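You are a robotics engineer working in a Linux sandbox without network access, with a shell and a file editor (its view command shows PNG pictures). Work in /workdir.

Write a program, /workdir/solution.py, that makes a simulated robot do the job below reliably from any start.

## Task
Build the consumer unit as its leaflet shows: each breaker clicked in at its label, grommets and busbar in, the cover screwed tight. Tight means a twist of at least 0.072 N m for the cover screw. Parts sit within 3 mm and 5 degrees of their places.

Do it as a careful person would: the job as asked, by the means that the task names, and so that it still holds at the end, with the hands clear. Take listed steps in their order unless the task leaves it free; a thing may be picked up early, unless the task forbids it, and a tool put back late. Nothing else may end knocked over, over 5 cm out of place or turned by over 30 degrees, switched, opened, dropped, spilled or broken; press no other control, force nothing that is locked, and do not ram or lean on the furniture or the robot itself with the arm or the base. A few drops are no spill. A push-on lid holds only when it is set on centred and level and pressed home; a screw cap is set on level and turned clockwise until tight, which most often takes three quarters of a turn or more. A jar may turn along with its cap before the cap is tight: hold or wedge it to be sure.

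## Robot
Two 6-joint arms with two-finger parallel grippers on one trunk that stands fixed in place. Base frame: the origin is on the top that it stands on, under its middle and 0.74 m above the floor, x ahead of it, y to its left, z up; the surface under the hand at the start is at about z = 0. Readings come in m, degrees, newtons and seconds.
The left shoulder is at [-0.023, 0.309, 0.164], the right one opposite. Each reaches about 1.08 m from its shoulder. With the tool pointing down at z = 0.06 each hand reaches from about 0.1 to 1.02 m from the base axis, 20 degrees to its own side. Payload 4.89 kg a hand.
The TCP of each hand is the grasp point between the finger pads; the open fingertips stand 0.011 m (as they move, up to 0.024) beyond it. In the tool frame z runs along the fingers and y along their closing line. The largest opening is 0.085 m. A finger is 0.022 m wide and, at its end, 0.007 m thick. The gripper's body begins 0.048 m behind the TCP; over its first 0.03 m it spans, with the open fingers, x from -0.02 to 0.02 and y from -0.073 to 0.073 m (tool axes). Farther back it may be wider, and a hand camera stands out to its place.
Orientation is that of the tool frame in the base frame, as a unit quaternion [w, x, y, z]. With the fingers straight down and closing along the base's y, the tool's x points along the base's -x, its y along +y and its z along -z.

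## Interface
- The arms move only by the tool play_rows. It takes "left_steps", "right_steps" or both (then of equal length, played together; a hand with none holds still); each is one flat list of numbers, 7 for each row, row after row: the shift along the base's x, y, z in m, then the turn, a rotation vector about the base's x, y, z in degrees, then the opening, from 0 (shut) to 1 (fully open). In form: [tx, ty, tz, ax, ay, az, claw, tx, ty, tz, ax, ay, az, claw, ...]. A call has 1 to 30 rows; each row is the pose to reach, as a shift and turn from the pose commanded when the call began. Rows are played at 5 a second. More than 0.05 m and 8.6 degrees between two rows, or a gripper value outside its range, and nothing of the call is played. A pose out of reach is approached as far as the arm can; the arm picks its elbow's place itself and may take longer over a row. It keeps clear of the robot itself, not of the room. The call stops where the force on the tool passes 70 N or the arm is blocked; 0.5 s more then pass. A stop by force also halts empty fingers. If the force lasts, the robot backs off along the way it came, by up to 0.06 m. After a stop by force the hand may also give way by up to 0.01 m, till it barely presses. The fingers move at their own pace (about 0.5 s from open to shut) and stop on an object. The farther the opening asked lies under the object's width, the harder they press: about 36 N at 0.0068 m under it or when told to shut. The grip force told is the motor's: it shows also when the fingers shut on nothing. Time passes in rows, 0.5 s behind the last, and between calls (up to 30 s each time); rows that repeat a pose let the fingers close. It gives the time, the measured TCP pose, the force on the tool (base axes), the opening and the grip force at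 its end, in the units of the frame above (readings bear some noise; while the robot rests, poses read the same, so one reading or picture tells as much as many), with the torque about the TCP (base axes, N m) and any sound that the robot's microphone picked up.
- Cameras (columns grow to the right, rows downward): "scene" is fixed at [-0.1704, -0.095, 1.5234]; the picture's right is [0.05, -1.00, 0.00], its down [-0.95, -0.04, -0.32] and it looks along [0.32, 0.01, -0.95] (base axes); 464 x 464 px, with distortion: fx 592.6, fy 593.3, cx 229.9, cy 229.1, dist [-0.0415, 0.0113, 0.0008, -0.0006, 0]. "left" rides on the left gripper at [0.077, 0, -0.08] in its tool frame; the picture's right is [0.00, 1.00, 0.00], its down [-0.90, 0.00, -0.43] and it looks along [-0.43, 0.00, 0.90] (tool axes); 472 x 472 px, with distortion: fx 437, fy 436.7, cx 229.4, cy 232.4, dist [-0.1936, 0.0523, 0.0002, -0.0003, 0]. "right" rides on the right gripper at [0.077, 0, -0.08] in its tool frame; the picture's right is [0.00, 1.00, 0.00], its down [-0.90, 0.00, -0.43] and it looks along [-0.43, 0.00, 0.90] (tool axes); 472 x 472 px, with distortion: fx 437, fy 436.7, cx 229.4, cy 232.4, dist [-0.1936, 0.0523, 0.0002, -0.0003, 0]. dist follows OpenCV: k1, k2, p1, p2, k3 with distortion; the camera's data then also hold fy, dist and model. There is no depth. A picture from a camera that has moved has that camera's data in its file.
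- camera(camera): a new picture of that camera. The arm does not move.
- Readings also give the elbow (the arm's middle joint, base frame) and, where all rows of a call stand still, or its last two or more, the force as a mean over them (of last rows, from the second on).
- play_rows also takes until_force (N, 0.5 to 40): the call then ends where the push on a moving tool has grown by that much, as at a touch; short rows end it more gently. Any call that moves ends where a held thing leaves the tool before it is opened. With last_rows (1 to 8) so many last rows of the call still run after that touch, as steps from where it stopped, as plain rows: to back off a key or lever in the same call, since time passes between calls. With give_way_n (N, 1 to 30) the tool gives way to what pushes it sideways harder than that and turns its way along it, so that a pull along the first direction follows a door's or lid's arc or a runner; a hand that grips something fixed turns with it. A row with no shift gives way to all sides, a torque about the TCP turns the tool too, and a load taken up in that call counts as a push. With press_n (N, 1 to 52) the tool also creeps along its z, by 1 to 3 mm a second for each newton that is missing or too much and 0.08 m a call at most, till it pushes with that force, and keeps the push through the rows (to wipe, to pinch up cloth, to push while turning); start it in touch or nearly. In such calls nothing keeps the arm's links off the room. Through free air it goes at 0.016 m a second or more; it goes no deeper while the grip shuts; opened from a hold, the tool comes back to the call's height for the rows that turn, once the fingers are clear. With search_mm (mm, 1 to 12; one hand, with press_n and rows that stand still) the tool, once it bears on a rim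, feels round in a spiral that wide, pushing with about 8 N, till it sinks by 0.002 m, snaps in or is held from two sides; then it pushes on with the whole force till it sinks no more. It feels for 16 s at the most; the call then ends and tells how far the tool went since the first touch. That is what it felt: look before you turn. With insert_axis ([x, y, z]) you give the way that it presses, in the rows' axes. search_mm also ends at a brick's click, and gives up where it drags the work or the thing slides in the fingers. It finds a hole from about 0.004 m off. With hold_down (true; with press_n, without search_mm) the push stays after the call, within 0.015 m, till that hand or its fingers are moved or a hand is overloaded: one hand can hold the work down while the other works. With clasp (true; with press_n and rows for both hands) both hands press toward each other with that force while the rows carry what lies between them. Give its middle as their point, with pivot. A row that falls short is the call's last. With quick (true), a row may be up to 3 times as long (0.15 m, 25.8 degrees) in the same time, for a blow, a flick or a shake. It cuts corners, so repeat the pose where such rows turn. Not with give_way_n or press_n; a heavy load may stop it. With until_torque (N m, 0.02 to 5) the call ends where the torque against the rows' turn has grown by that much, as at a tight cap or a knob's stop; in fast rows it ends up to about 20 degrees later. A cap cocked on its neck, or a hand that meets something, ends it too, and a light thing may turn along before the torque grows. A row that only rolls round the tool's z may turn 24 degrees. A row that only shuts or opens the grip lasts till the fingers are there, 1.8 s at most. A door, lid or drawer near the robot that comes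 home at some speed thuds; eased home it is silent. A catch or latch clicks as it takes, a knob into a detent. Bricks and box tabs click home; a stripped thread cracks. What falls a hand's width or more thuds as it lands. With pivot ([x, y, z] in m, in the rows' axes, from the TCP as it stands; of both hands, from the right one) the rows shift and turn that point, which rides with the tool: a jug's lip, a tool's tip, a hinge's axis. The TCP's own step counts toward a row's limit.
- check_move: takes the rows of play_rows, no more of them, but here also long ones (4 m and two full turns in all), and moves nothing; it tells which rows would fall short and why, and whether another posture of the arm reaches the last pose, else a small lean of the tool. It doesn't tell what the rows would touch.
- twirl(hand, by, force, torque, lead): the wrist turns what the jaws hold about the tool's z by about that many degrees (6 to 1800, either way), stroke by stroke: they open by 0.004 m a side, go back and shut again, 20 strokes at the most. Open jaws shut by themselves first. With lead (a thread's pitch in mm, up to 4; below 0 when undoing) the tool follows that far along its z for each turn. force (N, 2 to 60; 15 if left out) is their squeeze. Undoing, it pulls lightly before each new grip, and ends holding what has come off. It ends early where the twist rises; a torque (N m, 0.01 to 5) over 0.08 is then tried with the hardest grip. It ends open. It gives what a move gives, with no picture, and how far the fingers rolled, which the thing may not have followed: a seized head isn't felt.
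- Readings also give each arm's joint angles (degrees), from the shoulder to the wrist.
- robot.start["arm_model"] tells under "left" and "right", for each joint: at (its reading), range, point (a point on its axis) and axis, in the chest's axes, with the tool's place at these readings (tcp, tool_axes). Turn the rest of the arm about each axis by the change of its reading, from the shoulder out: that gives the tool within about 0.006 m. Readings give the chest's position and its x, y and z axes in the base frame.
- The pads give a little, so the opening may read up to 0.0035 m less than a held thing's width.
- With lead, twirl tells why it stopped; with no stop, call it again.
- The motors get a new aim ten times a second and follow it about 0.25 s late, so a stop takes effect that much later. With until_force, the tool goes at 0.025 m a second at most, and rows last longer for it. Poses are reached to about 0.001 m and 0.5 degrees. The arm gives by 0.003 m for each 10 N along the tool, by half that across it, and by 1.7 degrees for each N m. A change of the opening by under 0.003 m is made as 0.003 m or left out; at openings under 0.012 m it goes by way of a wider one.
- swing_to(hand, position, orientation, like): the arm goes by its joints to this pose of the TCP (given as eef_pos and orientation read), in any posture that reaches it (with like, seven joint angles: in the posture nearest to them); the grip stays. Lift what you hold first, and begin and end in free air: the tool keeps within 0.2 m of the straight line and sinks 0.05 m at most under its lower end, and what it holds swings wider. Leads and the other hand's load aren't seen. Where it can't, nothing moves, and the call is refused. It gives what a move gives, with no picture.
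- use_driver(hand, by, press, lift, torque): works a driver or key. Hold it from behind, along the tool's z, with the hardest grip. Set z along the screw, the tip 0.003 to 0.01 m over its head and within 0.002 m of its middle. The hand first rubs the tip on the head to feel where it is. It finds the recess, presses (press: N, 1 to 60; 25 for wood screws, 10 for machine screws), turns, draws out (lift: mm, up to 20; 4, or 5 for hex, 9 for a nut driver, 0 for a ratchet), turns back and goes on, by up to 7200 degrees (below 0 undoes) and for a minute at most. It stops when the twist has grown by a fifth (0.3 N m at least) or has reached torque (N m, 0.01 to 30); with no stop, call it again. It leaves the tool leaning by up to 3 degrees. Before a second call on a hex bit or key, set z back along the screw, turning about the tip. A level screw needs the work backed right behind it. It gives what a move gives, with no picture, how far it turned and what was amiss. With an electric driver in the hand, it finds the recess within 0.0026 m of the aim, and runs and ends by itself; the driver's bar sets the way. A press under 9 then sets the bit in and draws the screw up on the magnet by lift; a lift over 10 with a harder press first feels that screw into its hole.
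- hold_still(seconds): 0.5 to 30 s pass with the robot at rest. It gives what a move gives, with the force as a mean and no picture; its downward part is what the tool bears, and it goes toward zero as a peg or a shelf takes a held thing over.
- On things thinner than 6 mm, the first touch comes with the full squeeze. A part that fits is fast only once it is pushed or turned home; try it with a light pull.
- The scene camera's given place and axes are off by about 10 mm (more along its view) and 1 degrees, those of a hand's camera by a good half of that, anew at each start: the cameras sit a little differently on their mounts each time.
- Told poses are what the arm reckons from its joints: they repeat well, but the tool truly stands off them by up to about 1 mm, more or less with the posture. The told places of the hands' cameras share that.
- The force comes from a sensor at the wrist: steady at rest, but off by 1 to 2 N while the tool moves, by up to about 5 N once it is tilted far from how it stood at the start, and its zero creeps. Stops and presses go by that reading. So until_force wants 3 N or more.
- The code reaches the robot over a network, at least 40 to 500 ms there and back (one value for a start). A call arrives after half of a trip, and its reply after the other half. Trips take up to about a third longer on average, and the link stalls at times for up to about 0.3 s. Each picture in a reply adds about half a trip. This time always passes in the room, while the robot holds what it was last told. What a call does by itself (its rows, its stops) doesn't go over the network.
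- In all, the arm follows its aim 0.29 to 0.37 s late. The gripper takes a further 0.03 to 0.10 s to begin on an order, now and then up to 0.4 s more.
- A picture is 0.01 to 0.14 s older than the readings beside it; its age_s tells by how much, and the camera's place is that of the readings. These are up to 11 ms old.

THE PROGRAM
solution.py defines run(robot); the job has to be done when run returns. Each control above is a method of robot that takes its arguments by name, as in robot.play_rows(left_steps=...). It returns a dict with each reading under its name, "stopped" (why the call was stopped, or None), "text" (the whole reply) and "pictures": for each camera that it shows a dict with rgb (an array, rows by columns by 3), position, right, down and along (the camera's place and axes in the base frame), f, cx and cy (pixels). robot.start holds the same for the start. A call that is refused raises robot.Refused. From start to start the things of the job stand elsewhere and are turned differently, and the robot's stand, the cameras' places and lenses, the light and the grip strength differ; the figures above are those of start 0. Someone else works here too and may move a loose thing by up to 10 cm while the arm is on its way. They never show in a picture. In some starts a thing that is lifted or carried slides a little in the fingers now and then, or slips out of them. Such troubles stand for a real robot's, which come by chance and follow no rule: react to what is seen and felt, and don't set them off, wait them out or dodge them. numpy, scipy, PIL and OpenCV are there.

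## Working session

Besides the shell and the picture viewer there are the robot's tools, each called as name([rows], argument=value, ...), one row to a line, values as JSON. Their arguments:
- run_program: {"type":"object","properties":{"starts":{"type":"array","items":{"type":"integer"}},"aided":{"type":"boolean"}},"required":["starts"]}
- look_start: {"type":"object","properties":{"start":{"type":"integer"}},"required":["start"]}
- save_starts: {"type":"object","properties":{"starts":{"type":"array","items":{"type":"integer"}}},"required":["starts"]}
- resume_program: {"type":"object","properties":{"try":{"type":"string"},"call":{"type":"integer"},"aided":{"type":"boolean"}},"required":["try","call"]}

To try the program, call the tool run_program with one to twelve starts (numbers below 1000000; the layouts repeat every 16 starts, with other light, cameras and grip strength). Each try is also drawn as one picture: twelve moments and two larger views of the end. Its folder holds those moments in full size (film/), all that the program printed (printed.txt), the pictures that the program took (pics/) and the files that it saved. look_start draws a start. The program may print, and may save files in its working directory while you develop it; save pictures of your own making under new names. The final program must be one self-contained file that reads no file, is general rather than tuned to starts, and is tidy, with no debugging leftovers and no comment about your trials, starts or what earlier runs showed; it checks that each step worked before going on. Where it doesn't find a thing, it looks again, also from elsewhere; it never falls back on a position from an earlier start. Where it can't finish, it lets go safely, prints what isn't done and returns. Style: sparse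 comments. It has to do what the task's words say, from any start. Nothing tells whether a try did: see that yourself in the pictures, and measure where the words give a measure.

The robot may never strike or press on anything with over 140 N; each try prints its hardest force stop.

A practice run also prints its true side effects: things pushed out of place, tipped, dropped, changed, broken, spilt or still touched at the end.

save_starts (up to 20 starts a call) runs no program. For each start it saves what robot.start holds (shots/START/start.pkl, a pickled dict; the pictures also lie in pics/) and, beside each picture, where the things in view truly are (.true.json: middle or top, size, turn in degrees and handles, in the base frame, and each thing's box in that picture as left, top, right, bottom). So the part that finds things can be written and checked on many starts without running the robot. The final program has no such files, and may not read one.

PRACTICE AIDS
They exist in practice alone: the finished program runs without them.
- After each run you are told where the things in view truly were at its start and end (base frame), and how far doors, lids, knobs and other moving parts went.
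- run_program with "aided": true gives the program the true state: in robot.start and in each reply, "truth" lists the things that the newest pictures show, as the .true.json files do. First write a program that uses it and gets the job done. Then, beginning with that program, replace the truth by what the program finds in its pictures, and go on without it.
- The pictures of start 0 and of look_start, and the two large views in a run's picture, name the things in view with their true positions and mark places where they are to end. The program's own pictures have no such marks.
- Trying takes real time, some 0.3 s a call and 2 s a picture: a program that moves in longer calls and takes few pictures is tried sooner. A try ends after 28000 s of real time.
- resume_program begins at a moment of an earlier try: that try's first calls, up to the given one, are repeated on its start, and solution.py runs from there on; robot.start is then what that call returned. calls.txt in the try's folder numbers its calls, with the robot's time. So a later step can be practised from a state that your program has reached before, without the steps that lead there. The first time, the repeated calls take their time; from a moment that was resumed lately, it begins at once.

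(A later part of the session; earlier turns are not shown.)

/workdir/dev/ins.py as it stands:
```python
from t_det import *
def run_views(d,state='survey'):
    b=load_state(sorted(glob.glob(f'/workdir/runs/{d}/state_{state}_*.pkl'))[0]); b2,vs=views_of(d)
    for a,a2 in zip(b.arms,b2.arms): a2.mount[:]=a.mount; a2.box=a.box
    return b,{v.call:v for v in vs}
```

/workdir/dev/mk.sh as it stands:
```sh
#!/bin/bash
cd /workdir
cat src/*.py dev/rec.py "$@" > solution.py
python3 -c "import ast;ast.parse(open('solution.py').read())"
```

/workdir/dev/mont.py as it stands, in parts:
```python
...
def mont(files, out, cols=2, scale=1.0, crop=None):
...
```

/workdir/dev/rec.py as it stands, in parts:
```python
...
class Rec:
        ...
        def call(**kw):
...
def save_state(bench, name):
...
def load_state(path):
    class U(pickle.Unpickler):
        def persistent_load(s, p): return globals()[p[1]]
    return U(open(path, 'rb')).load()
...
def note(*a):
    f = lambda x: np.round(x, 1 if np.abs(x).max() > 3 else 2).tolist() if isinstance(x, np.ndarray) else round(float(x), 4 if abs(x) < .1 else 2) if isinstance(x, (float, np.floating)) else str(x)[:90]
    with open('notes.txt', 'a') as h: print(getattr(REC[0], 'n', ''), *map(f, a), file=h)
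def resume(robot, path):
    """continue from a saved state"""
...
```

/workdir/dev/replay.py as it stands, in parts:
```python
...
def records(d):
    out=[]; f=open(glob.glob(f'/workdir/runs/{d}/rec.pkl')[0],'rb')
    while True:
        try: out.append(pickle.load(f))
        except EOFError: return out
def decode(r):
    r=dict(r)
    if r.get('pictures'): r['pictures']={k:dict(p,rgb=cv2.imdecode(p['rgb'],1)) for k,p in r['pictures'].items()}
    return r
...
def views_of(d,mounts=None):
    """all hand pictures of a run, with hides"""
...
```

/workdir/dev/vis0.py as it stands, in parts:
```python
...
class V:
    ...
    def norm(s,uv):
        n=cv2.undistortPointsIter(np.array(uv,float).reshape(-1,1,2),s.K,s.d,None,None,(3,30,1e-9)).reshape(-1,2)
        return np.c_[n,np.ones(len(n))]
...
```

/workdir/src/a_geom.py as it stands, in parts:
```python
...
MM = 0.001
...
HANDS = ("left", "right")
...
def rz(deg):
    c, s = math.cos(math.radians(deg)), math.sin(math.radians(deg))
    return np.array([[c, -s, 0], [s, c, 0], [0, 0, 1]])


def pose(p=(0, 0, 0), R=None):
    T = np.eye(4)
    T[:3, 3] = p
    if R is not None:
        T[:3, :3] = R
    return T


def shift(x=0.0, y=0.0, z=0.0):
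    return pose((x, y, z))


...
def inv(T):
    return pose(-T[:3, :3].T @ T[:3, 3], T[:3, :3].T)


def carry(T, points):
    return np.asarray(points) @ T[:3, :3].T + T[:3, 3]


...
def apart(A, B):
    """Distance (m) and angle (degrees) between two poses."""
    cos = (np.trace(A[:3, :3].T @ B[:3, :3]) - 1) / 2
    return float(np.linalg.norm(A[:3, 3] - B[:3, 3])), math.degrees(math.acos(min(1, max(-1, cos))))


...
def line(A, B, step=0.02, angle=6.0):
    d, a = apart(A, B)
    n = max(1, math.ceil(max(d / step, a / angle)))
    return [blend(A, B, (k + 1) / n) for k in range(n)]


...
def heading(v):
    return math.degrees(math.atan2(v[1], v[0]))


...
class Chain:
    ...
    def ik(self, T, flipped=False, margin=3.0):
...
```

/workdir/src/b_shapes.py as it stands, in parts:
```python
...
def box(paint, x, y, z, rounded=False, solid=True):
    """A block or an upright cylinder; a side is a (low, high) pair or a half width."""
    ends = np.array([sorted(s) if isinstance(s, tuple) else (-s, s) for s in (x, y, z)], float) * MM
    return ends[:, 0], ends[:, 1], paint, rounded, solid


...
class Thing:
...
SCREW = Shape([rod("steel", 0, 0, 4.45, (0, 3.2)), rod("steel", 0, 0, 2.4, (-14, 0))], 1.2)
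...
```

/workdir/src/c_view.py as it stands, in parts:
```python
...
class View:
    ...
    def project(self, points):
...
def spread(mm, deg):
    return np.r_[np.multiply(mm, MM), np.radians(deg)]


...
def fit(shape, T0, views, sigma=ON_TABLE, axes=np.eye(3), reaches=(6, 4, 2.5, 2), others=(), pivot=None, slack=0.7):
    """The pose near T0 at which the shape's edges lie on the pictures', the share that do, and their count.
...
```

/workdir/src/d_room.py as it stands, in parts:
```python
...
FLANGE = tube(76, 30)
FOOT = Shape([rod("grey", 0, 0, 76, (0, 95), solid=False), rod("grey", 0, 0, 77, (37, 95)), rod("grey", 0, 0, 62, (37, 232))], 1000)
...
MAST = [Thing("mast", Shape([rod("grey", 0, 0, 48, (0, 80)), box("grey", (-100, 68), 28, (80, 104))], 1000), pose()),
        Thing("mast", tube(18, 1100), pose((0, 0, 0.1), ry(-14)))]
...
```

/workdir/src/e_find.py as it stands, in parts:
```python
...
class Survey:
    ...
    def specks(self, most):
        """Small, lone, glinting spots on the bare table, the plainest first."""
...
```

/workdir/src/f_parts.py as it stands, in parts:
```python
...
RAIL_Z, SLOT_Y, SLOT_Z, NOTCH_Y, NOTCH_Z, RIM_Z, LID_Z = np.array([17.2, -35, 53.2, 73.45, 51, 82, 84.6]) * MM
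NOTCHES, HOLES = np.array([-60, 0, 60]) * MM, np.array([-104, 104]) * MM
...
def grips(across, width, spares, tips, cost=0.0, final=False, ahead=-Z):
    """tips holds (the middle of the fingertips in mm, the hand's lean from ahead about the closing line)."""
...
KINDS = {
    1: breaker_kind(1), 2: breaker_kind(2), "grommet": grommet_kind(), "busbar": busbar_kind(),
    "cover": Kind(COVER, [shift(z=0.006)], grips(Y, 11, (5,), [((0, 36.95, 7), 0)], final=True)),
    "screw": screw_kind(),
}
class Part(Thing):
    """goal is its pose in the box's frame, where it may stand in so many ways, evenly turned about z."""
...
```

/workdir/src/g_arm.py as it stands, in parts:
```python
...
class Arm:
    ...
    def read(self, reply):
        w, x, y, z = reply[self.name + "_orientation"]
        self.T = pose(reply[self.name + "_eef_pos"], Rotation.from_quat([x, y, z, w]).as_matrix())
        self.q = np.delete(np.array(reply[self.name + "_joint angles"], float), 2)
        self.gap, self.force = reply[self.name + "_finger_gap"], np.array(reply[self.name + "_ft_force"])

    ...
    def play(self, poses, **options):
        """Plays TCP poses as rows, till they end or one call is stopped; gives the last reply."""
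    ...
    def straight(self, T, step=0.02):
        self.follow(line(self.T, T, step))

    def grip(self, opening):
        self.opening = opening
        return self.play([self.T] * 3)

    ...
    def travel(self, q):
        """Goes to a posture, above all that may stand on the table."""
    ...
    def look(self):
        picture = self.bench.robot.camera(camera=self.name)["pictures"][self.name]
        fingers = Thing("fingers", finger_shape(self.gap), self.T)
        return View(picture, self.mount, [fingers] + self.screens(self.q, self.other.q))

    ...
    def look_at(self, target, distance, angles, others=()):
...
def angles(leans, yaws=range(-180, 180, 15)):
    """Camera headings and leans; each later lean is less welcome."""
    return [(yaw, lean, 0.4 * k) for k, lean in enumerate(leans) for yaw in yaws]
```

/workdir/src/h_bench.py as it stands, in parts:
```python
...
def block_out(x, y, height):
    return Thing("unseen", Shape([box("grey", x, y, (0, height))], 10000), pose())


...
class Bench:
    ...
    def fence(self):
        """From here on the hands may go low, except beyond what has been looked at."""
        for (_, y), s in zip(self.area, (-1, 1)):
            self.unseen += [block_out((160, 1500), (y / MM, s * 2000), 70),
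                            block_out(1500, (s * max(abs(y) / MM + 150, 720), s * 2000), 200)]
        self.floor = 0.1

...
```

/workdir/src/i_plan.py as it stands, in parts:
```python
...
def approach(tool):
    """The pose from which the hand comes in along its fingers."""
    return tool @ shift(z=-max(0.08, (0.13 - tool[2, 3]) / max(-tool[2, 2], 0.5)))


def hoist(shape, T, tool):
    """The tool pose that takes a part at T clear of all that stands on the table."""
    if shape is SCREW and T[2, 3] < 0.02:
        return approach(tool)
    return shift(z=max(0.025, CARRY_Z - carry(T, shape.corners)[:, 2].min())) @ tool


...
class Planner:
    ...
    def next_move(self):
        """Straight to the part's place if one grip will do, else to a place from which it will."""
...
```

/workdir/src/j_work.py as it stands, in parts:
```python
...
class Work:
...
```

View /workdir/v/a.png

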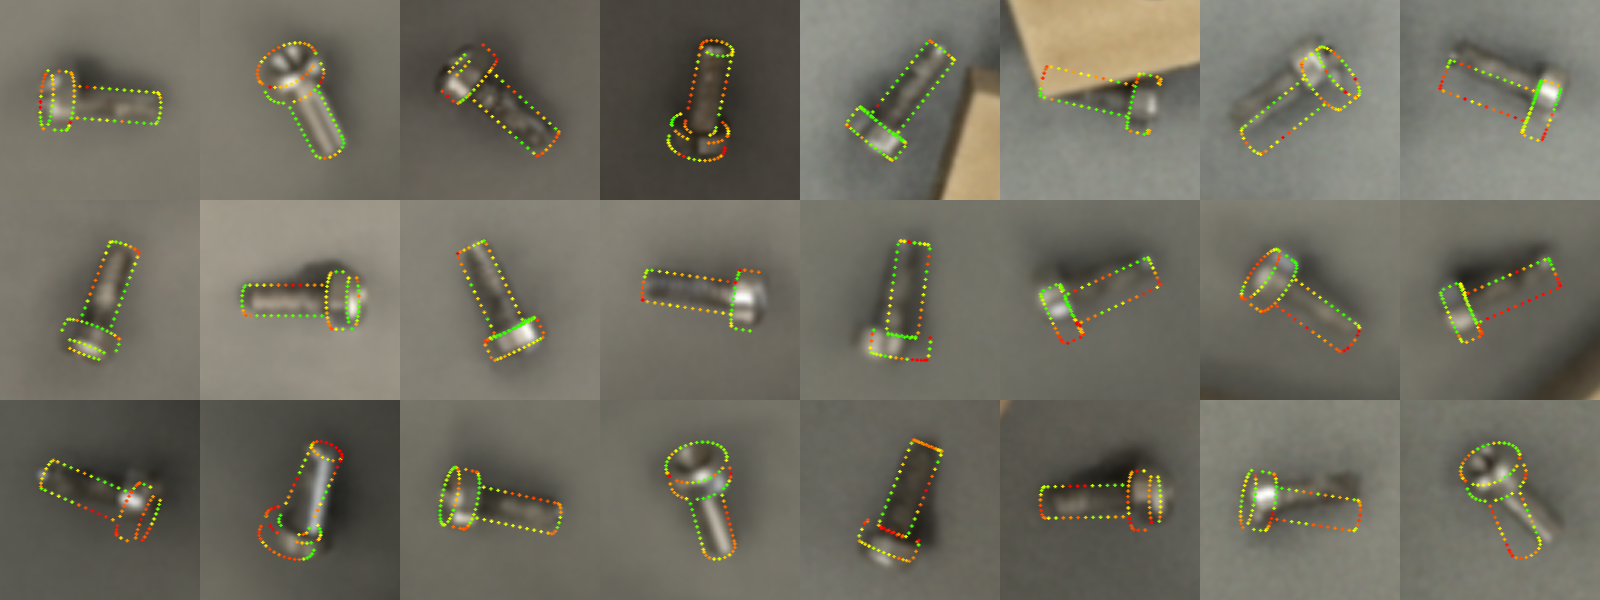

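```bash
cd /workdir && cat > dev/e5.py <<'E'
def fixup(b):
    b.unseen = b.unseen[:1] + [Thing("foot", FLANGE, pose(a.chain.base)) for a in b.arms]; b.fence()
    b.stands = [MAST[0]] + [Thing("foot", FOOT, pose(arm.chain.base)) for arm in b.arms]
    for a in b.arms: a.read(b.robot.start)
def true_of(r, name, p):
    return min((t for t in r.truth or [] if t['name'] == name), key=lambda t: np.linalg.norm(t['centre'] - p), default=None)
def find_screw(b, p):
    for a in sorted(b.arms, key=lambda a: abs(np.linalg.norm(p - a.chain.base) - 0.5)):
        v = a.look_at(p, 0.22, angles((15, 30, 0, 45)), b.things)
        if v is None: continue
        y = heading(a.T[:3, 0]) + 180
        vs = [v, a.look_at(p, 0.22, angles((30, 15, 45), [y + d for d in (-120, -90, -60, 60, 90, 120)]), b.things)]
        F = [fit(SCREW, pose(p * [1, 1, 0], rz(a)) @ shift(0.003) @ KINDS['screw'].rests[0], vs, spread((4, 4, .3), (.3, .3, 20)), reaches=(8, 5, 3, 2, 2), others=b.things, slack=0.5) for a in range(0, 360, 30)]
        T, sc, c = max(F, key=lambda f: f[1]); note('screw', sc, carry(T, SCREW.centre) / MM, heading(T[:3, 2]), true_of(b.robot, 'cover screw', p))
        return Part('screw', 'screw', SCREW, pose(T[:3, 3] * [1, 1, 0], rz(heading(T[:3, 2]))) @ KINDS['screw'].rests[0], 24)
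def run(robot):
    r, b = resume(robot, '010_start12/state_cover_332.pkl'); fixup(b); w = Work(b)
    p = find_screw(b, max(b.specks[:2], key=lambda p: -p[1])); b.things.append(p); p.goal = shift(HOLES[1], 0, LID_Z + 0.007)
    move = Planner(b, p).next_move(); arm, grip = move.arm, move.grip
    note('plan', arm.name, move.final, move.cost)
    arm.opening = grip.opening; tool = p.T @ grip.T
    arm.travel(arm.chain.ik(approach(tool))); arm.look()
    arm.straight(tool @ shift(z=-0.03)); arm.look()
    arm.straight(tool @ shift(z=-0.008)); arm.look()
    reply = arm.play(line(arm.T, tool @ shift(z=0.004), 0.001), until_force=3)
    note('down', reply['stopped'], (arm.T - tool)[:3, 3] / MM, arm.force)
    T0 = arm.T
    arm.play([shift(z=0.0005) @ arm.T] * 2); note('up', (arm.T - T0)[:3, 3] / MM, arm.force); arm.look()
    arm.grip(0); note('gap', arm.gap, (arm.T - T0)[:3, 3] / MM, arm.force); arm.look()
    arm.load = Thing('load', SCREW, inv(grip.T)); b.things.remove(p)
    arm.straight(approach(tool)); arm.look()
    goal = arm.box @ move.target
    arm.travel(arm.chain.ik(hoist(SCREW, goal, goal @ grip.T))); arm.look()
    b.move = move; b.part = p; save_state(b, 'held')
    T0 = arm.T
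    for d in [(1,0,0),(1,0,0),(1,0,0),(0,0,0),(0,0,0),(0,1,0),(0,1,0),(0,.5,0),(0,0,0),(0,0,1),(0,0,.5),(0,0,0),(.3,0,0),(.6,0,0),(.3,0,0),(0,0,0),(0,0,0)]:
        arm.play([shift(*np.array(d) * MM) @ T0] * 2); note('small', d, (arm.T - T0)[:3, 3] / MM, apart(arm.T, T0)[1])
E
python3 - <<'E'
s=open('/workdir/src/h_bench.py').read()
s=s.replace('''            self.unseen += [block_out((160, 1500), (y / MM, s * 2000), 70),
''','''            self.unseen += [block_out((160, 1500), (y / MM, s * 2000), 70), block_out((440, 1500), (y / MM - s * 40, s * 2000), 275),
''')
open('/workdir/src/h_bench.py','w').write(s)
E
dev/mk.sh dev/e5.py
```

```text
(no output)
```

resume_program(try="010_start12", call=332, aided=true)

```text
start 12: the program ran to its end; ended at 753 s after 39 calls; force stops 0; side effects: cu screw1 is still touched; picture: runs/013_start12/film.png
truly, at the start (base frame, m): comb busbar middle [0.129, -0.042, 0.014], turned -33.0 degrees; cable grommet middle [0.097, 0.177, 0.015], turned -2.0 degrees; cable grommet middle [0.175, 0.155, 0.015], turned -164.0 degrees; cable grommet middle [0.101, 0.025, 0.015], turned -148.0 degrees; consumer unit cover middle [0.373, 0.295, 0.013], turned -108.0 degrees; main switch middle [0.359, -0.318, 0.041], turned -87.0 degrees; earth leakage breaker middle [0.15, -0.212, 0.018], turned 172.0 degrees; oven breaker middle [0.183, -0.326, 0.041], turned -97.0 degrees; hob breaker middle [0.369, -0.203, 0.041], turned -87.0 degrees; socket breaker middle [0.355, -0.419, 0.041], turned -91.0 degrees; fan breaker middle [0.253, -0.274, 0.041], turned -96.0 degrees; lighting breaker middle [0.422, -0.264, 0.041], turned -89.0 degrees; blanking piece middle [0.336, -0.382, 0.036], turned -89.0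 degrees; cover screw middle [0.182, 0.401, 0.003], turned 50.0 degrees; electric cross screwdriver middle [0.523, -0.306, 0.159], turned -94.0 degrees; way bar (green end pushed in: it drives in; red: o middle [0.519, -0.305, 0.108], slid to 0.005 (shut -0.005, open 0.005)
truly, at the end (base frame, m): cable grommet middle [0.429, 0.046, 0.067], turned 90.0 degrees; cable grommet middle [0.429, -0.075, 0.067], turned -90.0 degrees; cable grommet middle [0.429, -0.014, 0.067], turned -90.0 degrees; consumer unit cover middle [0.355, -0.015, 0.09], turned -90.0 degrees; main switch middle [0.355, 0.057, 0.058], turned -90.0 degrees; earth leakage breaker middle [0.355, 0.021, 0.058], turned -90.0 degrees; oven breaker middle [0.355, -0.006, 0.058], turned -90.0 degrees; hob breaker middle [0.355, -0.024, 0.058], turned -90.0 degrees; socket breaker middle [0.355, -0.042, 0.058], turned -90.0 degrees; fan breaker middle [0.355, -0.06, 0.058], turned -90.0 degrees; lighting breaker middle [0.355, -0.078, 0.058], turned -90.0 degrees; blanking piece middle [0.355, -0.096, 0.053], turned -90.0 degrees; cover screw middle [0.182, 0.401, 0.003], turned 50.0 degrees; cover screw middle [0.356, -0.12, 0.121], turned -71.0 degrees; consumer unit leaflet middle [0.603, 0.121, 0.133], turned -91.0 degrees
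truly, parts that move: way bar (green end pushed in: it drives in; red: o slides from -5 (shut) to 5 (open) mm: 5 at the start, 5 to 5 on the way, 5 at the end; electric cross screwdriver shaft turns from 0 (shut) to 360 (open) degrees: 0 at the start, 0 to 0 on the way, 0 at the end
```

```bash
cd /workdir && cut -c1-260 runs/013_start12/notes.txt; ls runs/013_start12 runs/013_start12/pics | grep -v json | tr '\n' ' '; cd dev; python3 - <<'E'
from ins import *
b,vs=views_of('013_start12')
ims=[(255*(np.clip(v.rgb,0,255)[...,::-1]/255)**.8).astype(np.uint8) for v in vs[2:]]
mont([i[150:410,100:360] for i in ims[:-1]]+[cv2.resize(ims[-1],(260,260),interpolation=cv2.INTER_AREA),ims[-1][150:410,100:360]],'/workdir/v/a.png',4,1.5)
E
```

```text
337 screw 0.51 [121.0, 216.2, 3.1] -56.68 {'name': 'cover screw', 'centre': [0.119, 0.215, 0.003], 'size': [0.009, 0.009, 0.018], 'y
337 plan right True 0.97
345 down stopped in row 12 (right hand): the force on the tool changed by as much as was asked; the [0.26, 0.11, -0.86] [0.6, 0.4, 0.6]
346 up [0.0, 0.0, 0.0] [0.5, 0.8, 0.6]
348 gap 0.0092 [0.0, 0.0, 0.3] [0.3, 0.5, 0.3]
355 small (1, 0, 0) [1.0, 0.3, 0.4] 0.0
356 small (1, 0, 0) [1.6, -0.7, 0.4] 0.0
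357 small (1, 0, 0) [1.1, 0.3, 0.2] 0.0
358 small (0, 0, 0) [-0.5, -0.3, -0.6] 0.0
359 small (0, 0, 0) [0.4, 0.1, 0.2] 0.0
360 small (0, 1, 0) [0.0, 0.9, 0.4] 0.0
361 small (0, 1, 0) [-0.1, 0.9, -0.9] 0.0
362 small (0, 0.5, 0) [0.0, 1.0, 0.2] 0.0
363 small (0, 0, 0) [0.5, 0.0, 0.0] 0.0
364 small (0, 0, 1) [-0.6, -0.2, 1.0] 0.0
365 small (0, 0, 0.5) [0.4, 0.0, 1.0] 0.0
366 small (0, 0, 0) [-0.6, -0.4, 0.1] 0.0
367 small (0.3, 0, 0) [0.2, 0.0, 0.1] 0.0
368 small (0.6, 0, 0) [1.2, 0.3, -0.2] 0.0
369 small (0.3, 0, 0) [0.3, 0.1, -0.1] 0.0
370 small (0, 0, 0) [-0.5, -0.5, -0.1] 0.0963
371 small (0, 0, 0) [0.2, 0.1, -0.2] 0.0
runs/013_start12: calls.txt film film.png log.txt notes.txt pics printed.txt rec.pkl solution.py state_held_354.pkl  runs/013_start12/pics: 375_left.png 379_right.png 381_right.png 384_right.png 386_right.png 388_right.png 391_right.png 393_right.png 395_right.png 398_right.png Traceback (most recent call last):
  File "<stdin>", line 2, in <module>
  File "/workdir/dev/replay.py", line 30, in views_of
    R=Replay(d); b=Bench(R); out=[]
                   ~~~~~^^^
  File "/workdir/src/h_bench.py", line 25, in __init__
    self.arms = [Arm(self, name) for name in HANDS]
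                 ~~~^^^^^^^^^^^^
  File "/workdir/src/g_arm.py", line 21, in __init__
    self.lens = inv(self.T) @ View(start["pictures"][name], self.mount).told
                                   ~~~~~~~~~~~~~~~~~^^^^^^
KeyError: 'right'
```

View /workdir/v/a.png

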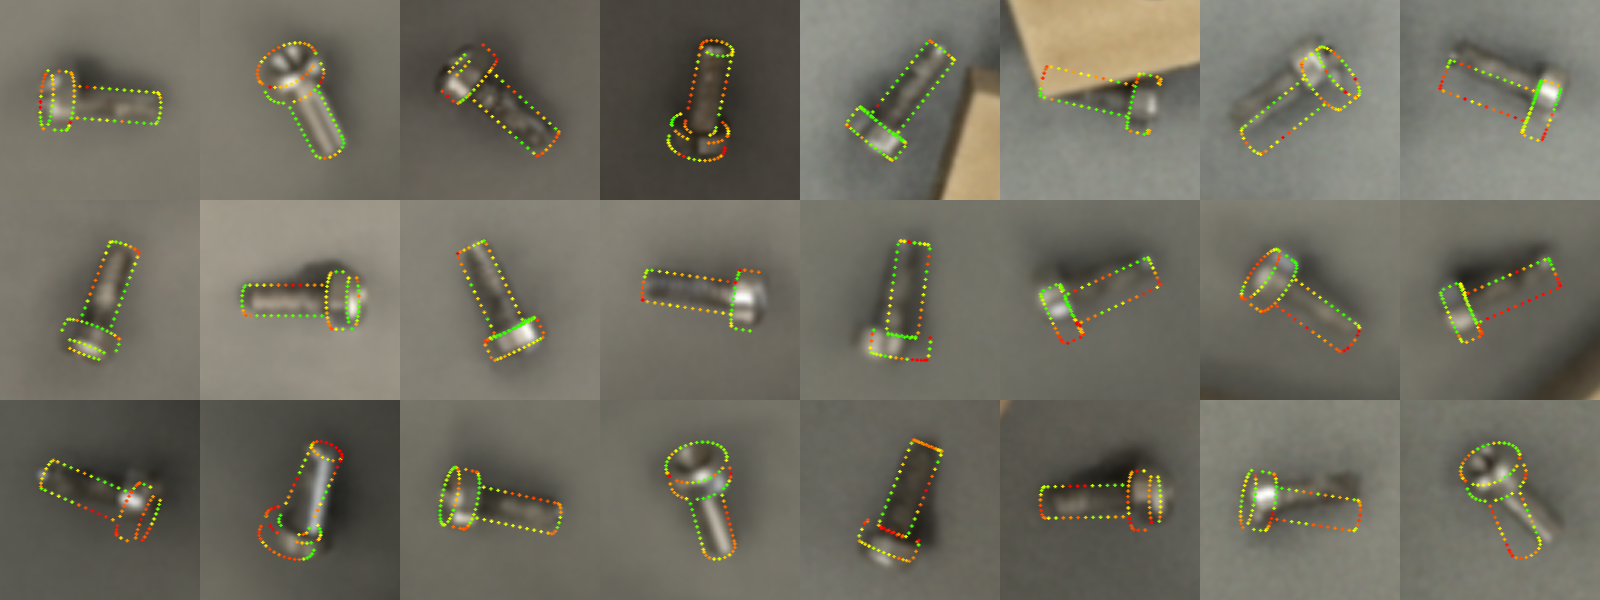

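```bash
cd /workdir/dev && cat >> ins.py <<'E'
def rviews(d,state):
    """views of any run (also resumed), with mounts from a saved state; keyed by call number"""
    b=load_state(glob.glob('/workdir/runs/'+state)[0]); recs=records(d); V={}
    try: n0=int(open(glob.glob(f'/workdir/runs/{d}/log.txt')[0]).readline().split()[0])-1
    except Exception: n0=0
    for k,(n,kw,r) in enumerate(recs):
        if 'left_eef_pos' in r:
            for a in b.arms: a.read(r)
        if n=='camera':
            a=b.arms[HANDS.index(kw['camera'])]
            class Rb: camera=staticmethod(lambda camera,r=r:decode(r))
            b.robot=Rb; v=a.look(); v.arm=a; v.call=k+n0; v.tool=a.T; v.gap=a.gap; v.truth=r.get('truth'); V[v.call]=v
    return b,V
def bgr(v,gam=.8): return (255*(np.clip(v.rgb,0,255)[...,::-1]/255)**gam).astype(np.uint8)
E
python3 - <<'E'
from ins import *
b,V=rviews('013_start12','013_start12/state_held*'); print(list(V))
ims=[bgr(v) for v in list(V.values())[2:]]
mont([i[150:410,100:360] for i in ims]+[cv2.resize(ims[-1],(260,260),interpolation=cv2.INTER_AREA)],'/workdir/v/a.png',4,1.5)
E
```

```text
[335, 337, 340, 342, 344, 347, 349, 351, 354]
```

View /workdir/v/a.png

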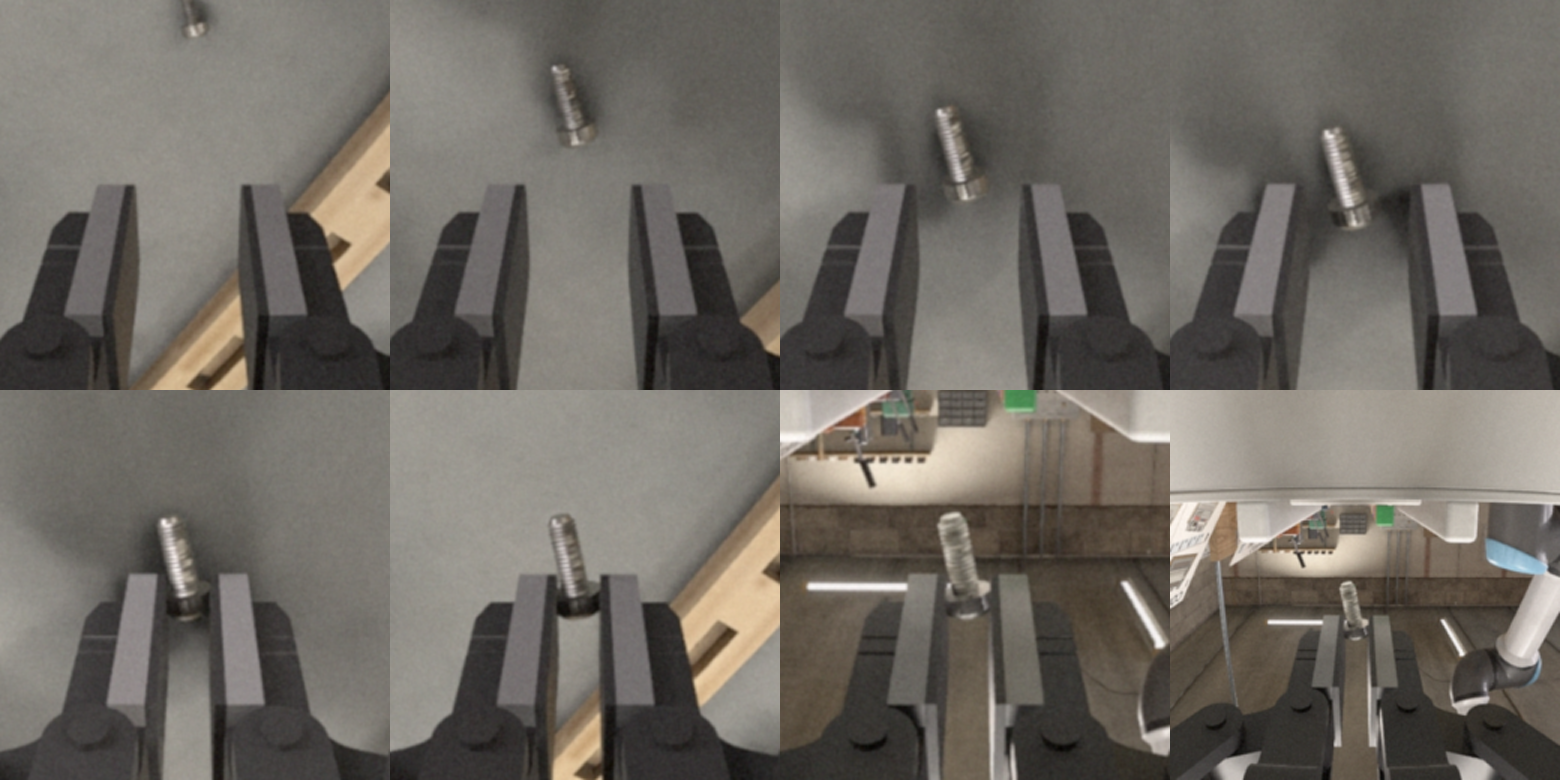

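```bash
cd /workdir && python3 - <<'E'
s=open('dev/e5.py').read()
s=s[:s.index('def run(robot)')]
open('dev/x5.py','w').write(s)
open('dev/e5.py','w').write('''def run(robot):
    r, b = resume(robot, '010_start12/state_cover_332.pkl'); fixup(b); w = Work(b)
    p = Part('screw', 'screw', SCREW, pose((0.1195, 0.2155, 0), rz(-45)) @ shift(0.005) @ KINDS['screw'].rests[0], 24); b.things.append(p); p.goal = shift(HOLES[1], 0, LID_Z + 0.007)
    p.kind.grips[:] = [g for g in p.kind.grips if not g.final or g.T[2, 0] > 0]
    move = Planner(b, p).next_move(); arm, grip = move.arm, move.grip
    note('plan', arm.name, move.final, move.cost)
    arm.opening = grip.opening; tool = p.T @ grip.T
    arm.travel(arm.chain.ik(approach(tool))); arm.look()
    arm.straight(tool @ shift(z=-0.045)); arm.look()
    arm.straight(tool @ shift(z=-0.02)); arm.look()
    reply = arm.play(line(arm.T, tool @ shift(z=0.004), 0.001), until_force=3)
    note('down', reply['stopped'], (arm.T - tool)[:3, 3] / MM, arm.force)
    T0 = arm.T
    arm.play([shift(z=0.0005) @ arm.T] * 2); note('up', (arm.T - T0)[:3, 3] / MM, arm.force); arm.look()
    arm.grip(0); note('gap', arm.gap, (arm.T - T0)[:3, 3] / MM, arm.force); arm.look()
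    arm.load = Thing('load', SCREW, inv(grip.T)); b.things.remove(p)
    arm.straight(approach(tool)); arm.look()
    goal = arm.box @ move.target
    arm.travel(arm.chain.ik(hoist(SCREW, goal, goal @ grip.T))); arm.look()
    b.move = move; b.part = p; save_state(b, 'held')
    arm.straight(shift(z=0.011) @ goal @ grip.T); arm.look()
    T0 = arm.T; last = np.zeros(3)
    for d in [(1,0,0),(1,0,0),(1,0,0),(0,0,0),(0,0,0),(0,1,0),(0,1,0),(0,.5,0),(0,0,0),(.3,0,0),(.6,0,0),(.3,0,0),(0,0,0),(0,0,0)]:
        arm.call('play_rows', **{arm.name + '_steps': [*((np.array(d) - last) * MM), 0, 0, 0, 0] * 2}); last = np.array(d); note('small', d, (arm.T - T0)[:3, 3] / MM, apart(arm.T, T0)[1]); arm.look()
''')
E
dev/mk.sh dev/x5.py dev/e5.py
```

```text
(no output)
```

resume_program(try="010_start12", call=332)

```text
start 12: the program ran to its end; ended at 745 s after 47 calls; force stops 0; side effects: cu screw1 is still touched; picture: runs/014_start12/film.png
truly, at the start (base frame, m): comb busbar middle [0.129, -0.042, 0.014], turned -33.0 degrees; cable grommet middle [0.097, 0.177, 0.015], turned -2.0 degrees; cable grommet middle [0.175, 0.155, 0.015], turned -164.0 degrees; cable grommet middle [0.101, 0.025, 0.015], turned -148.0 degrees; consumer unit cover middle [0.373, 0.295, 0.013], turned -108.0 degrees; main switch middle [0.359, -0.318, 0.041], turned -87.0 degrees; earth leakage breaker middle [0.15, -0.212, 0.018], turned 172.0 degrees; oven breaker middle [0.183, -0.326, 0.041], turned -97.0 degrees; hob breaker middle [0.369, -0.203, 0.041], turned -87.0 degrees; socket breaker middle [0.355, -0.419, 0.041], turned -91.0 degrees; fan breaker middle [0.253, -0.274, 0.041], turned -96.0 degrees; lighting breaker middle [0.422, -0.264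, 0.041], turned -89.0 degrees; blanking piece middle [0.336, -0.382, 0.036], turned -89.0 degrees; cover screw middle [0.182, 0.401, 0.003], turned 50.0 degrees; electric cross screwdriver middle [0.523, -0.306, 0.159], turned -94.0 degrees; way bar (green end pushed in: it drives in; red: o middle [0.519, -0.305, 0.108], slid to 0.005 (shut -0.005, open 0.005)
truly, at the end (base frame, m): cable grommet middle [0.429, 0.046, 0.067], turned 90.0 degrees; cable grommet middle [0.429, -0.075, 0.067], turned -90.0 degrees; cable grommet middle [0.429, -0.014, 0.067], turned -90.0 degrees; consumer unit cover middle [0.355, -0.015, 0.09], turned -90.0 degrees; main switch middle [0.355, 0.057, 0.058], turned -90.0 degrees; earth leakage breaker middle [0.355, 0.021, 0.058], turned -90.0 degrees; oven breaker middle [0.355, -0.006, 0.058], turned -90.0 degrees; hob breaker middle [0.355, -0.024, 0.058], turned -90.0 degrees; socket breaker middle [0.355, -0.042, 0.058], turned -90.0 degrees; fan breaker middle [0.355, -0.06, 0.058], turned -90.0 degrees; lighting breaker middle [0.355, -0.078, 0.058], turned -90.0 degrees; blanking piece middle [0.355, -0.096, 0.053], turned -90.0 degrees; cover screw middle [0.182, 0.401, 0.003], turned 50.0 degrees; cover screw middle [0.356, -0.12, 0.097], turned -75.0 degrees; consumer unit leaflet middle [0.603, 0.121, 0.133], turned -91.0 degrees
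truly, parts that move: way bar (green end pushed in: it drives in; red: o slides from -5 (shut) to 5 (open) mm: 5 at the start, 5 to 5 on the way, 5 at the end
```

```bash
cd /workdir/dev && cut -c1-200 ../runs/014_start12/notes.txt | head -5; python3 - <<'E'
from ins import *
b,V=rviews('014_start12','014_start12/state_held*'); print(list(V)); vs=list(V.values())
ims=[bgr(v) for v in vs]
mont([i[130:410,90:370] for i in ims[:8]],'/workdir/v/a.png',4,1.4)
cmd=[(0,0,0),(1,0,0),(1,0,0),(1,0,0),(0,0,0),(0,0,0),(0,1,0),(0,1,0),(0,.5,0),(0,0,0),(.3,0,0),(.6,0,0),(.3,0,0),(0,0,0),(0,0,0)]
P=carry(b.box.T,[(0.1,0.0,LID_Z)]); v0=vs[7]
cv=[t for t in b.things if t.name=='cover'][0]
ref=v0.rgb.mean(2)
for v,c in zip(vs[7:],cmd):
    w=np.eye(2,3,dtype=np.float32); m=np.zeros((472,472),np.uint8); m[60:215,:]=1
    _,w=cv2.findTransformECC(ref,v.rgb.mean(2),w,cv2.MOTION_AFFINE,(3,60,1e-6),m,3)
    uv=v0.project(P)[0]; im=w@[*uv,1]-uv
    told=v.project(P)[0]-uv; cm=v0.project(P-np.array(c)*MM)[0]-uv
    print(c,np.round((v.tool-v0.tool)[:3,3]/MM,1),'img',im.round(2),'told',told.round(2),'cmd',cm.round(2))
E
```

```text
332 plan right True 0.97
340 down stopped in row 23 (right hand): the force on the tool changed by as much as was asked; the [0.21, -0.01, -0.86] [0.9, 0.1, 0.6]
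341 up [0.0, 0.0, 0.0] [0.9, 0.4, 0.6]
343 gap 0.0087 [0.0, 0.0, 0.1] [0.7, 0.5, 0.7]
352 small (1, 0, 0) [0.9, 0.2, -0.1] 0.0
[335, 337, 339, 342, 344, 346, 349, 351, 353, 355, 357, 359, 361, 363, 365, 367, 369, 371, 373, 375, 377, 379]
(0, 0, 0) [0. 0. 0.] img [-0. -0.] told [0. 0.] cmd [0. 0.]
(1, 0, 0) [ 0.9  0.2 -0.1] img [-2.65  0.85] told [-2.92  1.11] cmd [-3.11  0.  ]
(1, 0, 0) [ 0.9  0.2 -0.1] img [-2.57  0.84] told [-2.87  1.09] cmd [-3.11  0.  ]
(1, 0, 0) [ 0.9  0.2 -0.1] img [-2.59  0.79] told [-2.87  1.09] cmd [-3.11  0.  ]
(0, 0, 0) [ 0.9  0.2 -0.1] img [-2.58  0.85] told [-2.87  1.11] cmd [0. 0.]
(0, 0, 0) [ 0.9  0.2 -0.1] img [-2.56  0.76] told [-2.87  1.09] cmd [0. 0.]
(0, 1, 0) [0.6 1.3 0. ] img [-1.58  2.13] told [-1.54  3.23] cmd [0.   2.47]
(0, 1, 0) [0.6 1.2 0. ] img [-1.62  2.07] told [-1.54  2.98] cmd [0.   2.47]
(0, 0.5, 0) [1.1 0.3 0. ] img [-2.67  0.62] told [-2.77  1.17] cmd [0.   1.23]
(0, 0, 0) [1.  0.4 0. ] img [-2.58  0.66] told [-2.45  1.17] cmd [0. 0.]
(0.3, 0, 0) [1.  0.4 0. ] img [-2.6   0.68] told [-2.46  1.17] cmd [-0.93  0.  ]
(0.6, 0, 0) [1.  0.4 0. ] img [-2.59  0.66] told [-2.46  1.17] cmd [-1.87  0.  ]
(0.3, 0, 0) [1.  0.4 0. ] img [-2.58  0.63] told [-2.49  1.17] cmd [-0.93  0.  ]
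(0, 0, 0) [1.  0.4 0. ] img [-2.59  0.67] told [-2.46  1.17] cmd [0. 0.]
(0, 0, 0) [1.  0.4 0. ] img [-2.56  0.66] told [-2.46  1.17] cmd [0. 0.]
```

View /workdir/v/a.png

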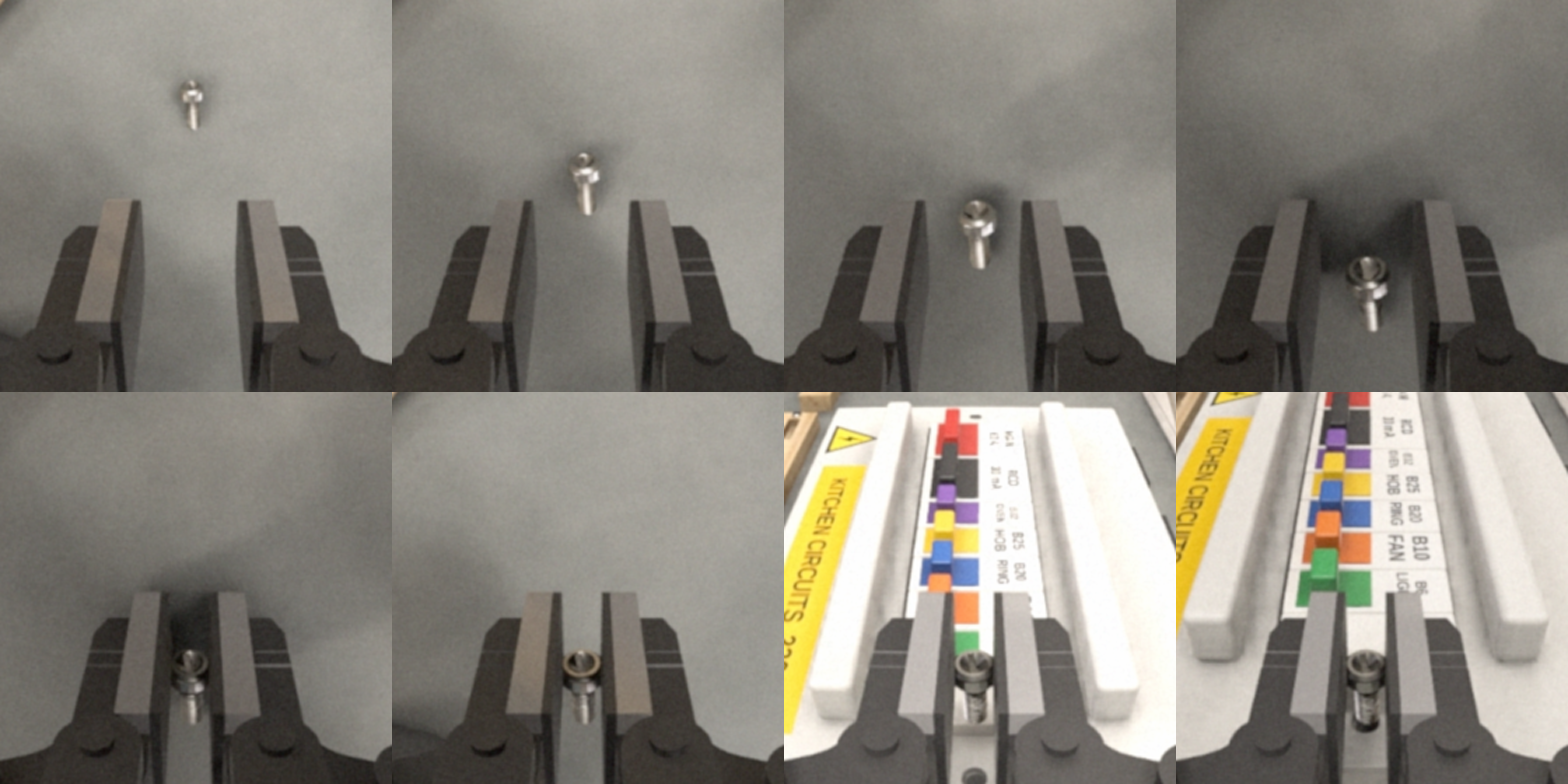

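```bash
cd /workdir && cat > dev/e5.py <<'E'
def run(robot):
    r, b = resume(robot, '014_start12/state_held_349.pkl'); fixup(b); w = Work(b)
    move, p = b.move, b.part; arm, grip = move.arm, move.grip
    goal = arm.box @ move.target @ grip.T
    for d in [(0,0),(1,0),(-1,0),(0,1),(0,-1),(2,0),(-2,0),(0,2),(0,-2),(0,0)]:
        at = lambda z: shift(d[0] * MM, d[1] * MM, (z + 7) * MM) @ goal
        arm.play([shift(0.003, 0.003) @ at(6), at(6), at(3), at(3)]); e = (arm.T - at(0))[:3, 3] / MM
        reply = arm.play(line(arm.T, at(-9), 0.001), until_force=3)
        note('probe', d, e, bool(reply['stopped']), (arm.T - at(0))[:3, 3] / MM + [*d, 0], arm.force, arm.gap, reply['text'].split('\n')[-1][:80] if 'heard' in reply['text'] else ''); arm.look()
        last = arm.T
        arm.play(line(arm.T, shift(z=at(6)[2, 3] - arm.T[2, 3]) @ arm.T, 0.004))
    arm.look()
E
dev/mk.sh dev/x5.py dev/e5.py
```

```text
(no output)
```

resume_program(try="014_start12", call=349)

```text
start 12: the program ran to its end; ended at 772 s after 41 calls; force stops 0; side effects: cu screw1 is still touched; picture: runs/015_start12/film.png
truly, at the start (base frame, m): comb busbar middle [0.129, -0.042, 0.014], turned -33.0 degrees; cable grommet middle [0.097, 0.177, 0.015], turned -2.0 degrees; cable grommet middle [0.175, 0.155, 0.015], turned -164.0 degrees; cable grommet middle [0.101, 0.025, 0.015], turned -148.0 degrees; consumer unit cover middle [0.373, 0.295, 0.013], turned -108.0 degrees; main switch middle [0.359, -0.318, 0.041], turned -87.0 degrees; earth leakage breaker middle [0.15, -0.212, 0.018], turned 172.0 degrees; oven breaker middle [0.183, -0.326, 0.041], turned -97.0 degrees; hob breaker middle [0.369, -0.203, 0.041], turned -87.0 degrees;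 socket breaker middle [0.355, -0.419, 0.041], turned -91.0 degrees; fan breaker middle [0.253, -0.274, 0.041], turned -96.0 degrees; lighting breaker middle [0.422, -0.264, 0.041], turned -89.0 degrees; blanking piece middle [0.336, -0.382, 0.036], turned -89.0 degrees; cover screw middle [0.182, 0.401, 0.003], turned 50.0 degrees; electric cross screwdriver middle [0.523, -0.306, 0.159], turned -94.0 degrees; way bar (green end pushed in: it drives in; red: o middle [0.519, -0.305, 0.108], slid to 0.005 (shut -0.005, open 0.005)
truly, at the end (base frame, m): cable grommet middle [0.429, 0.046, 0.067], turned 90.0 degrees; cable grommet middle [0.429, -0.075, 0.067], turned -90.0 degrees; cable grommet middle [0.429, -0.014, 0.067], turned -90.0 degrees; consumer unit cover middle [0.355, -0.015, 0.09], turned -90.0 degrees; main switch middle [0.355, 0.057, 0.058], turned -90.0 degrees; earth leakage breaker middle [0.355, 0.021, 0.058], turned -90.0 degrees; oven breaker middle [0.355, -0.006, 0.058], turned -90.0 degrees; hob breaker middle [0.355, -0.024, 0.058], turned -90.0 degrees; socket breaker middle [0.355, -0.042, 0.058], turned -90.0 degrees; fan breaker middle [0.355, -0.06, 0.058], turned -90.0 degrees; lighting breaker middle [0.355, -0.078, 0.058], turned -90.0 degrees; blanking piece middle [0.355, -0.096, 0.053], turned -90.0 degrees; cover screw middle [0.182, 0.401, 0.003], turned 50.0 degrees; cover screw middle [0.355, -0.12, 0.1], turned -72.0 degrees; consumer unit leaflet middle [0.603, 0.121, 0.133], turned -91.0 degrees
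truly, parts that move: way bar (green end pushed in: it drives in; red: o slides from -5 (shut) to 5 (open) mm: 5 at the start, 5 to 5 on the way, 5 at the end
```

```bash
cd /workdir/dev && cut -c1-200 ../runs/015_start12/notes.txt; python3 - <<'E'
from ins import *
b,V=rviews('015_start12','014_start12/state_held*'); vs=list(V.values())
ims=[bgr(v) for v in vs]
mont([i[290:410,185:265] for i in ims],'/workdir/v/a.png',11,1.8)
E
```

```text
351 probe (0, 0) [0.22, -0.41, 2.83] True [0.52, -0.41, -1.47] [7.7, -1.8, -2.6] 0.0087 
355 probe (1, 0) [0.3, -0.1, 3.3] True [1.32, 0.09, 1.33] [7.0, -1.6, -3.4] 0.0087 
359 probe (-1, 0) [-0.5, 0.2, 3.2] True [-1.58, 0.19, -1.37] [7.9, -1.9, -2.7] 0.0087 
363 probe (0, 1) [-0.7, -0.3, 3.3] True [0.3, 1.2, -7.3] [9.1, -1.8, -4.7] 0.0087 
367 probe (0, -1) [0.02, -0.31, 2.73] True [0.32, -1.41, 2.13] [7.1, -1.5, -3.4] 0.0087 
371 probe (2, 0) [-0.18, 0.39, 2.63] True [1.62, 0.49, 2.13] [7.5, -2.1, -3.7] 0.0087 
375 probe (-2, 0) [0.42, -0.11, 2.93] True [-1.68, -0.11, 2.03] [7.6, -1.4, -3.3] 0.0087 
379 probe (0, 2) [-0.08, 0.09, 2.73] True [-0.18, 1.99, 1.83] [7.3, -1.8, -3.4] 0.0087 
383 probe (0, -2) [0.2, -0.4, 3.6] True [0.42, -2.41, 2.13] [7.0, -1.6, -3.1] 0.0087 
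387 probe (0, 0) [-0.1, -0.1, 3.5] True [0.1, 0.9, -5.4] [7.2, -2.1, -4.1] 0.0087 
```

View /workdir/v/a.png

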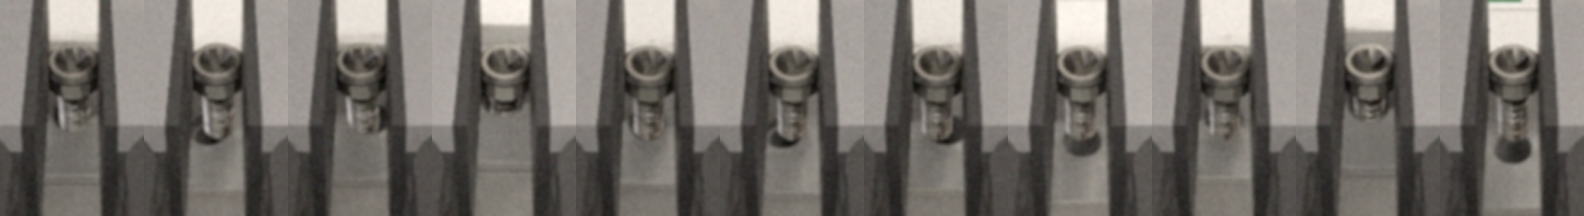

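```bash
cd /workdir && cat > dev/e5.py <<'E'
def run(robot):
    r, b = resume(robot, '014_start12/state_held_349.pkl'); fixup(b); w = Work(b)
    move, p = b.move, b.part; arm, grip = move.arm, move.grip
    goal = arm.box @ move.target @ grip.T
    for d, f, s in [((0.5,-0.4),6,0),((0.5,-0.4),10,0),((-1.3,0.2),6,0),((0.5,-0.4),6,2),((2,0),6,3),((-1,-2),6,3),((0,3),6,4),((0,0),6,2)]:
        at = lambda z: shift(d[0] * MM, d[1] * MM, (z + 7) * MM) @ goal
        arm.play([shift(0.003, 0.003) @ at(6), at(6), at(4), at(4)]); F0 = arm.force
        reply = arm.play(line(arm.T, at(-9), 0.001), until_force=3)
        note('probe', d, bool(reply['stopped']), (arm.T - at(0))[:3, 3] / MM + [*d, 0], arm.force - F0)
        reply = arm.play([arm.T] * 6, press_n=f, insert_axis=[0, 0, -1], **({'search_mm': s} if s else {}))
        note('  press', f, s, reply['stopped'], (arm.T - at(0))[:3, 3] / MM + [*d, 0], arm.force - F0, reply['text'].split('\n')[-1]); arm.look()
        if d == (0, 0): break
        arm.play(line(arm.T, shift(z=at(8)[2, 3] - arm.T[2, 3]) @ arm.T, 0.004) + [shift(z=at(8)[2, 3] - arm.T[2, 3]) @ arm.T])
    arm.play([shift(z=0.0004 * (arm.force - F0)[2]) @ arm.T] * 2); note('eased', (arm.T - at(0))[:3, 3] / MM, arm.force - F0)
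    arm.grip(grip.opening); arm.look(); arm.load = None
    arm.straight(arm.T @ shift(z=-0.02)); arm.look(); arm.straight(approach(arm.T)); arm.look()
    note(true_of(r, 'cover screw', goal[:3, 3]))
    p.T = b.box.T @ move.target; b.things.append(p); save_state(b, 'screw')
E
dev/mk.sh dev/x5.py dev/e5.py
```

```text
(no output)
```

resume_program(try="014_start12", call=349, aided=true)

```text
start 12: the program ran to its end; ended at 860 s after 46 calls; force stops 0; side effects: none; picture: runs/016_start12/film.png
truly, at the start (base frame, m): comb busbar middle [0.129, -0.042, 0.014], turned -33.0 degrees; cable grommet middle [0.097, 0.177, 0.015], turned -2.0 degrees; cable grommet middle [0.175, 0.155, 0.015], turned -164.0 degrees; cable grommet middle [0.101, 0.025, 0.015], turned -148.0 degrees; consumer unit cover middle [0.373, 0.295, 0.013], turned -108.0 degrees; main switch middle [0.359, -0.318, 0.041], turned -87.0 degrees; earth leakage breaker middle [0.15, -0.212, 0.018], turned 172.0 degrees; oven breaker middle [0.183, -0.326, 0.041], turned -97.0 degrees; hob breaker middle [0.369, -0.203, 0.041], turned -87.0 degrees; socket breaker middle [0.355, -0.419, 0.041], turned -91.0 degrees; fan breaker middle [0.253, -0.274, 0.041], turned -96.0 degrees; lighting breaker middle [0.422, -0.264, 0.041], turned -89.0 degrees; blanking piece middle [0.336, -0.382, 0.036], turned -89.0 degrees; cover screw middle [0.182, 0.401, 0.003], turned 50.0 degrees; electric cross screwdriver middle [0.523, -0.306, 0.159], turned -94.0 degrees; way bar (green end pushed in: it drives in; red: o middle [0.519, -0.305, 0.108], slid to 0.005 (shut -0.005, open 0.005)
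truly, at the end (base frame, m): cable grommet middle [0.429, 0.046, 0.067], turned 90.0 degrees; cable grommet middle [0.429, -0.075, 0.067], turned -90.0 degrees; cable grommet middle [0.429, -0.014, 0.067], turned -90.0 degrees; consumer unit cover middle [0.355, -0.015, 0.09], turned -90.0 degrees; main switch middle [0.355, 0.057, 0.058], turned -90.0 degrees; earth leakage breaker middle [0.355, 0.021, 0.058], turned -90.0 degrees; oven breaker middle [0.355, -0.006, 0.058], turned -90.0 degrees; hob breaker middle [0.355, -0.024, 0.058], turned -90.0 degrees; socket breaker middle [0.355, -0.042, 0.058], turned -90.0 degrees; fan breaker middle [0.355, -0.06, 0.058], turned -90.0 degrees; lighting breaker middle [0.355, -0.078, 0.058], turned -90.0 degrees; blanking piece middle [0.355, -0.096, 0.053], turned -90.0 degrees; cover screw middle [0.182, 0.401, 0.003], turned 50.0 degrees; consumer unit leaflet middle [0.603, 0.121, 0.133], turned -91.0 degrees
truly, parts that move: way bar (green end pushed in: it drives in; red: o slides from -5 (shut) to 5 (open) mm: 5 at the start, 5 to 5 on the way, 5 at the end
```

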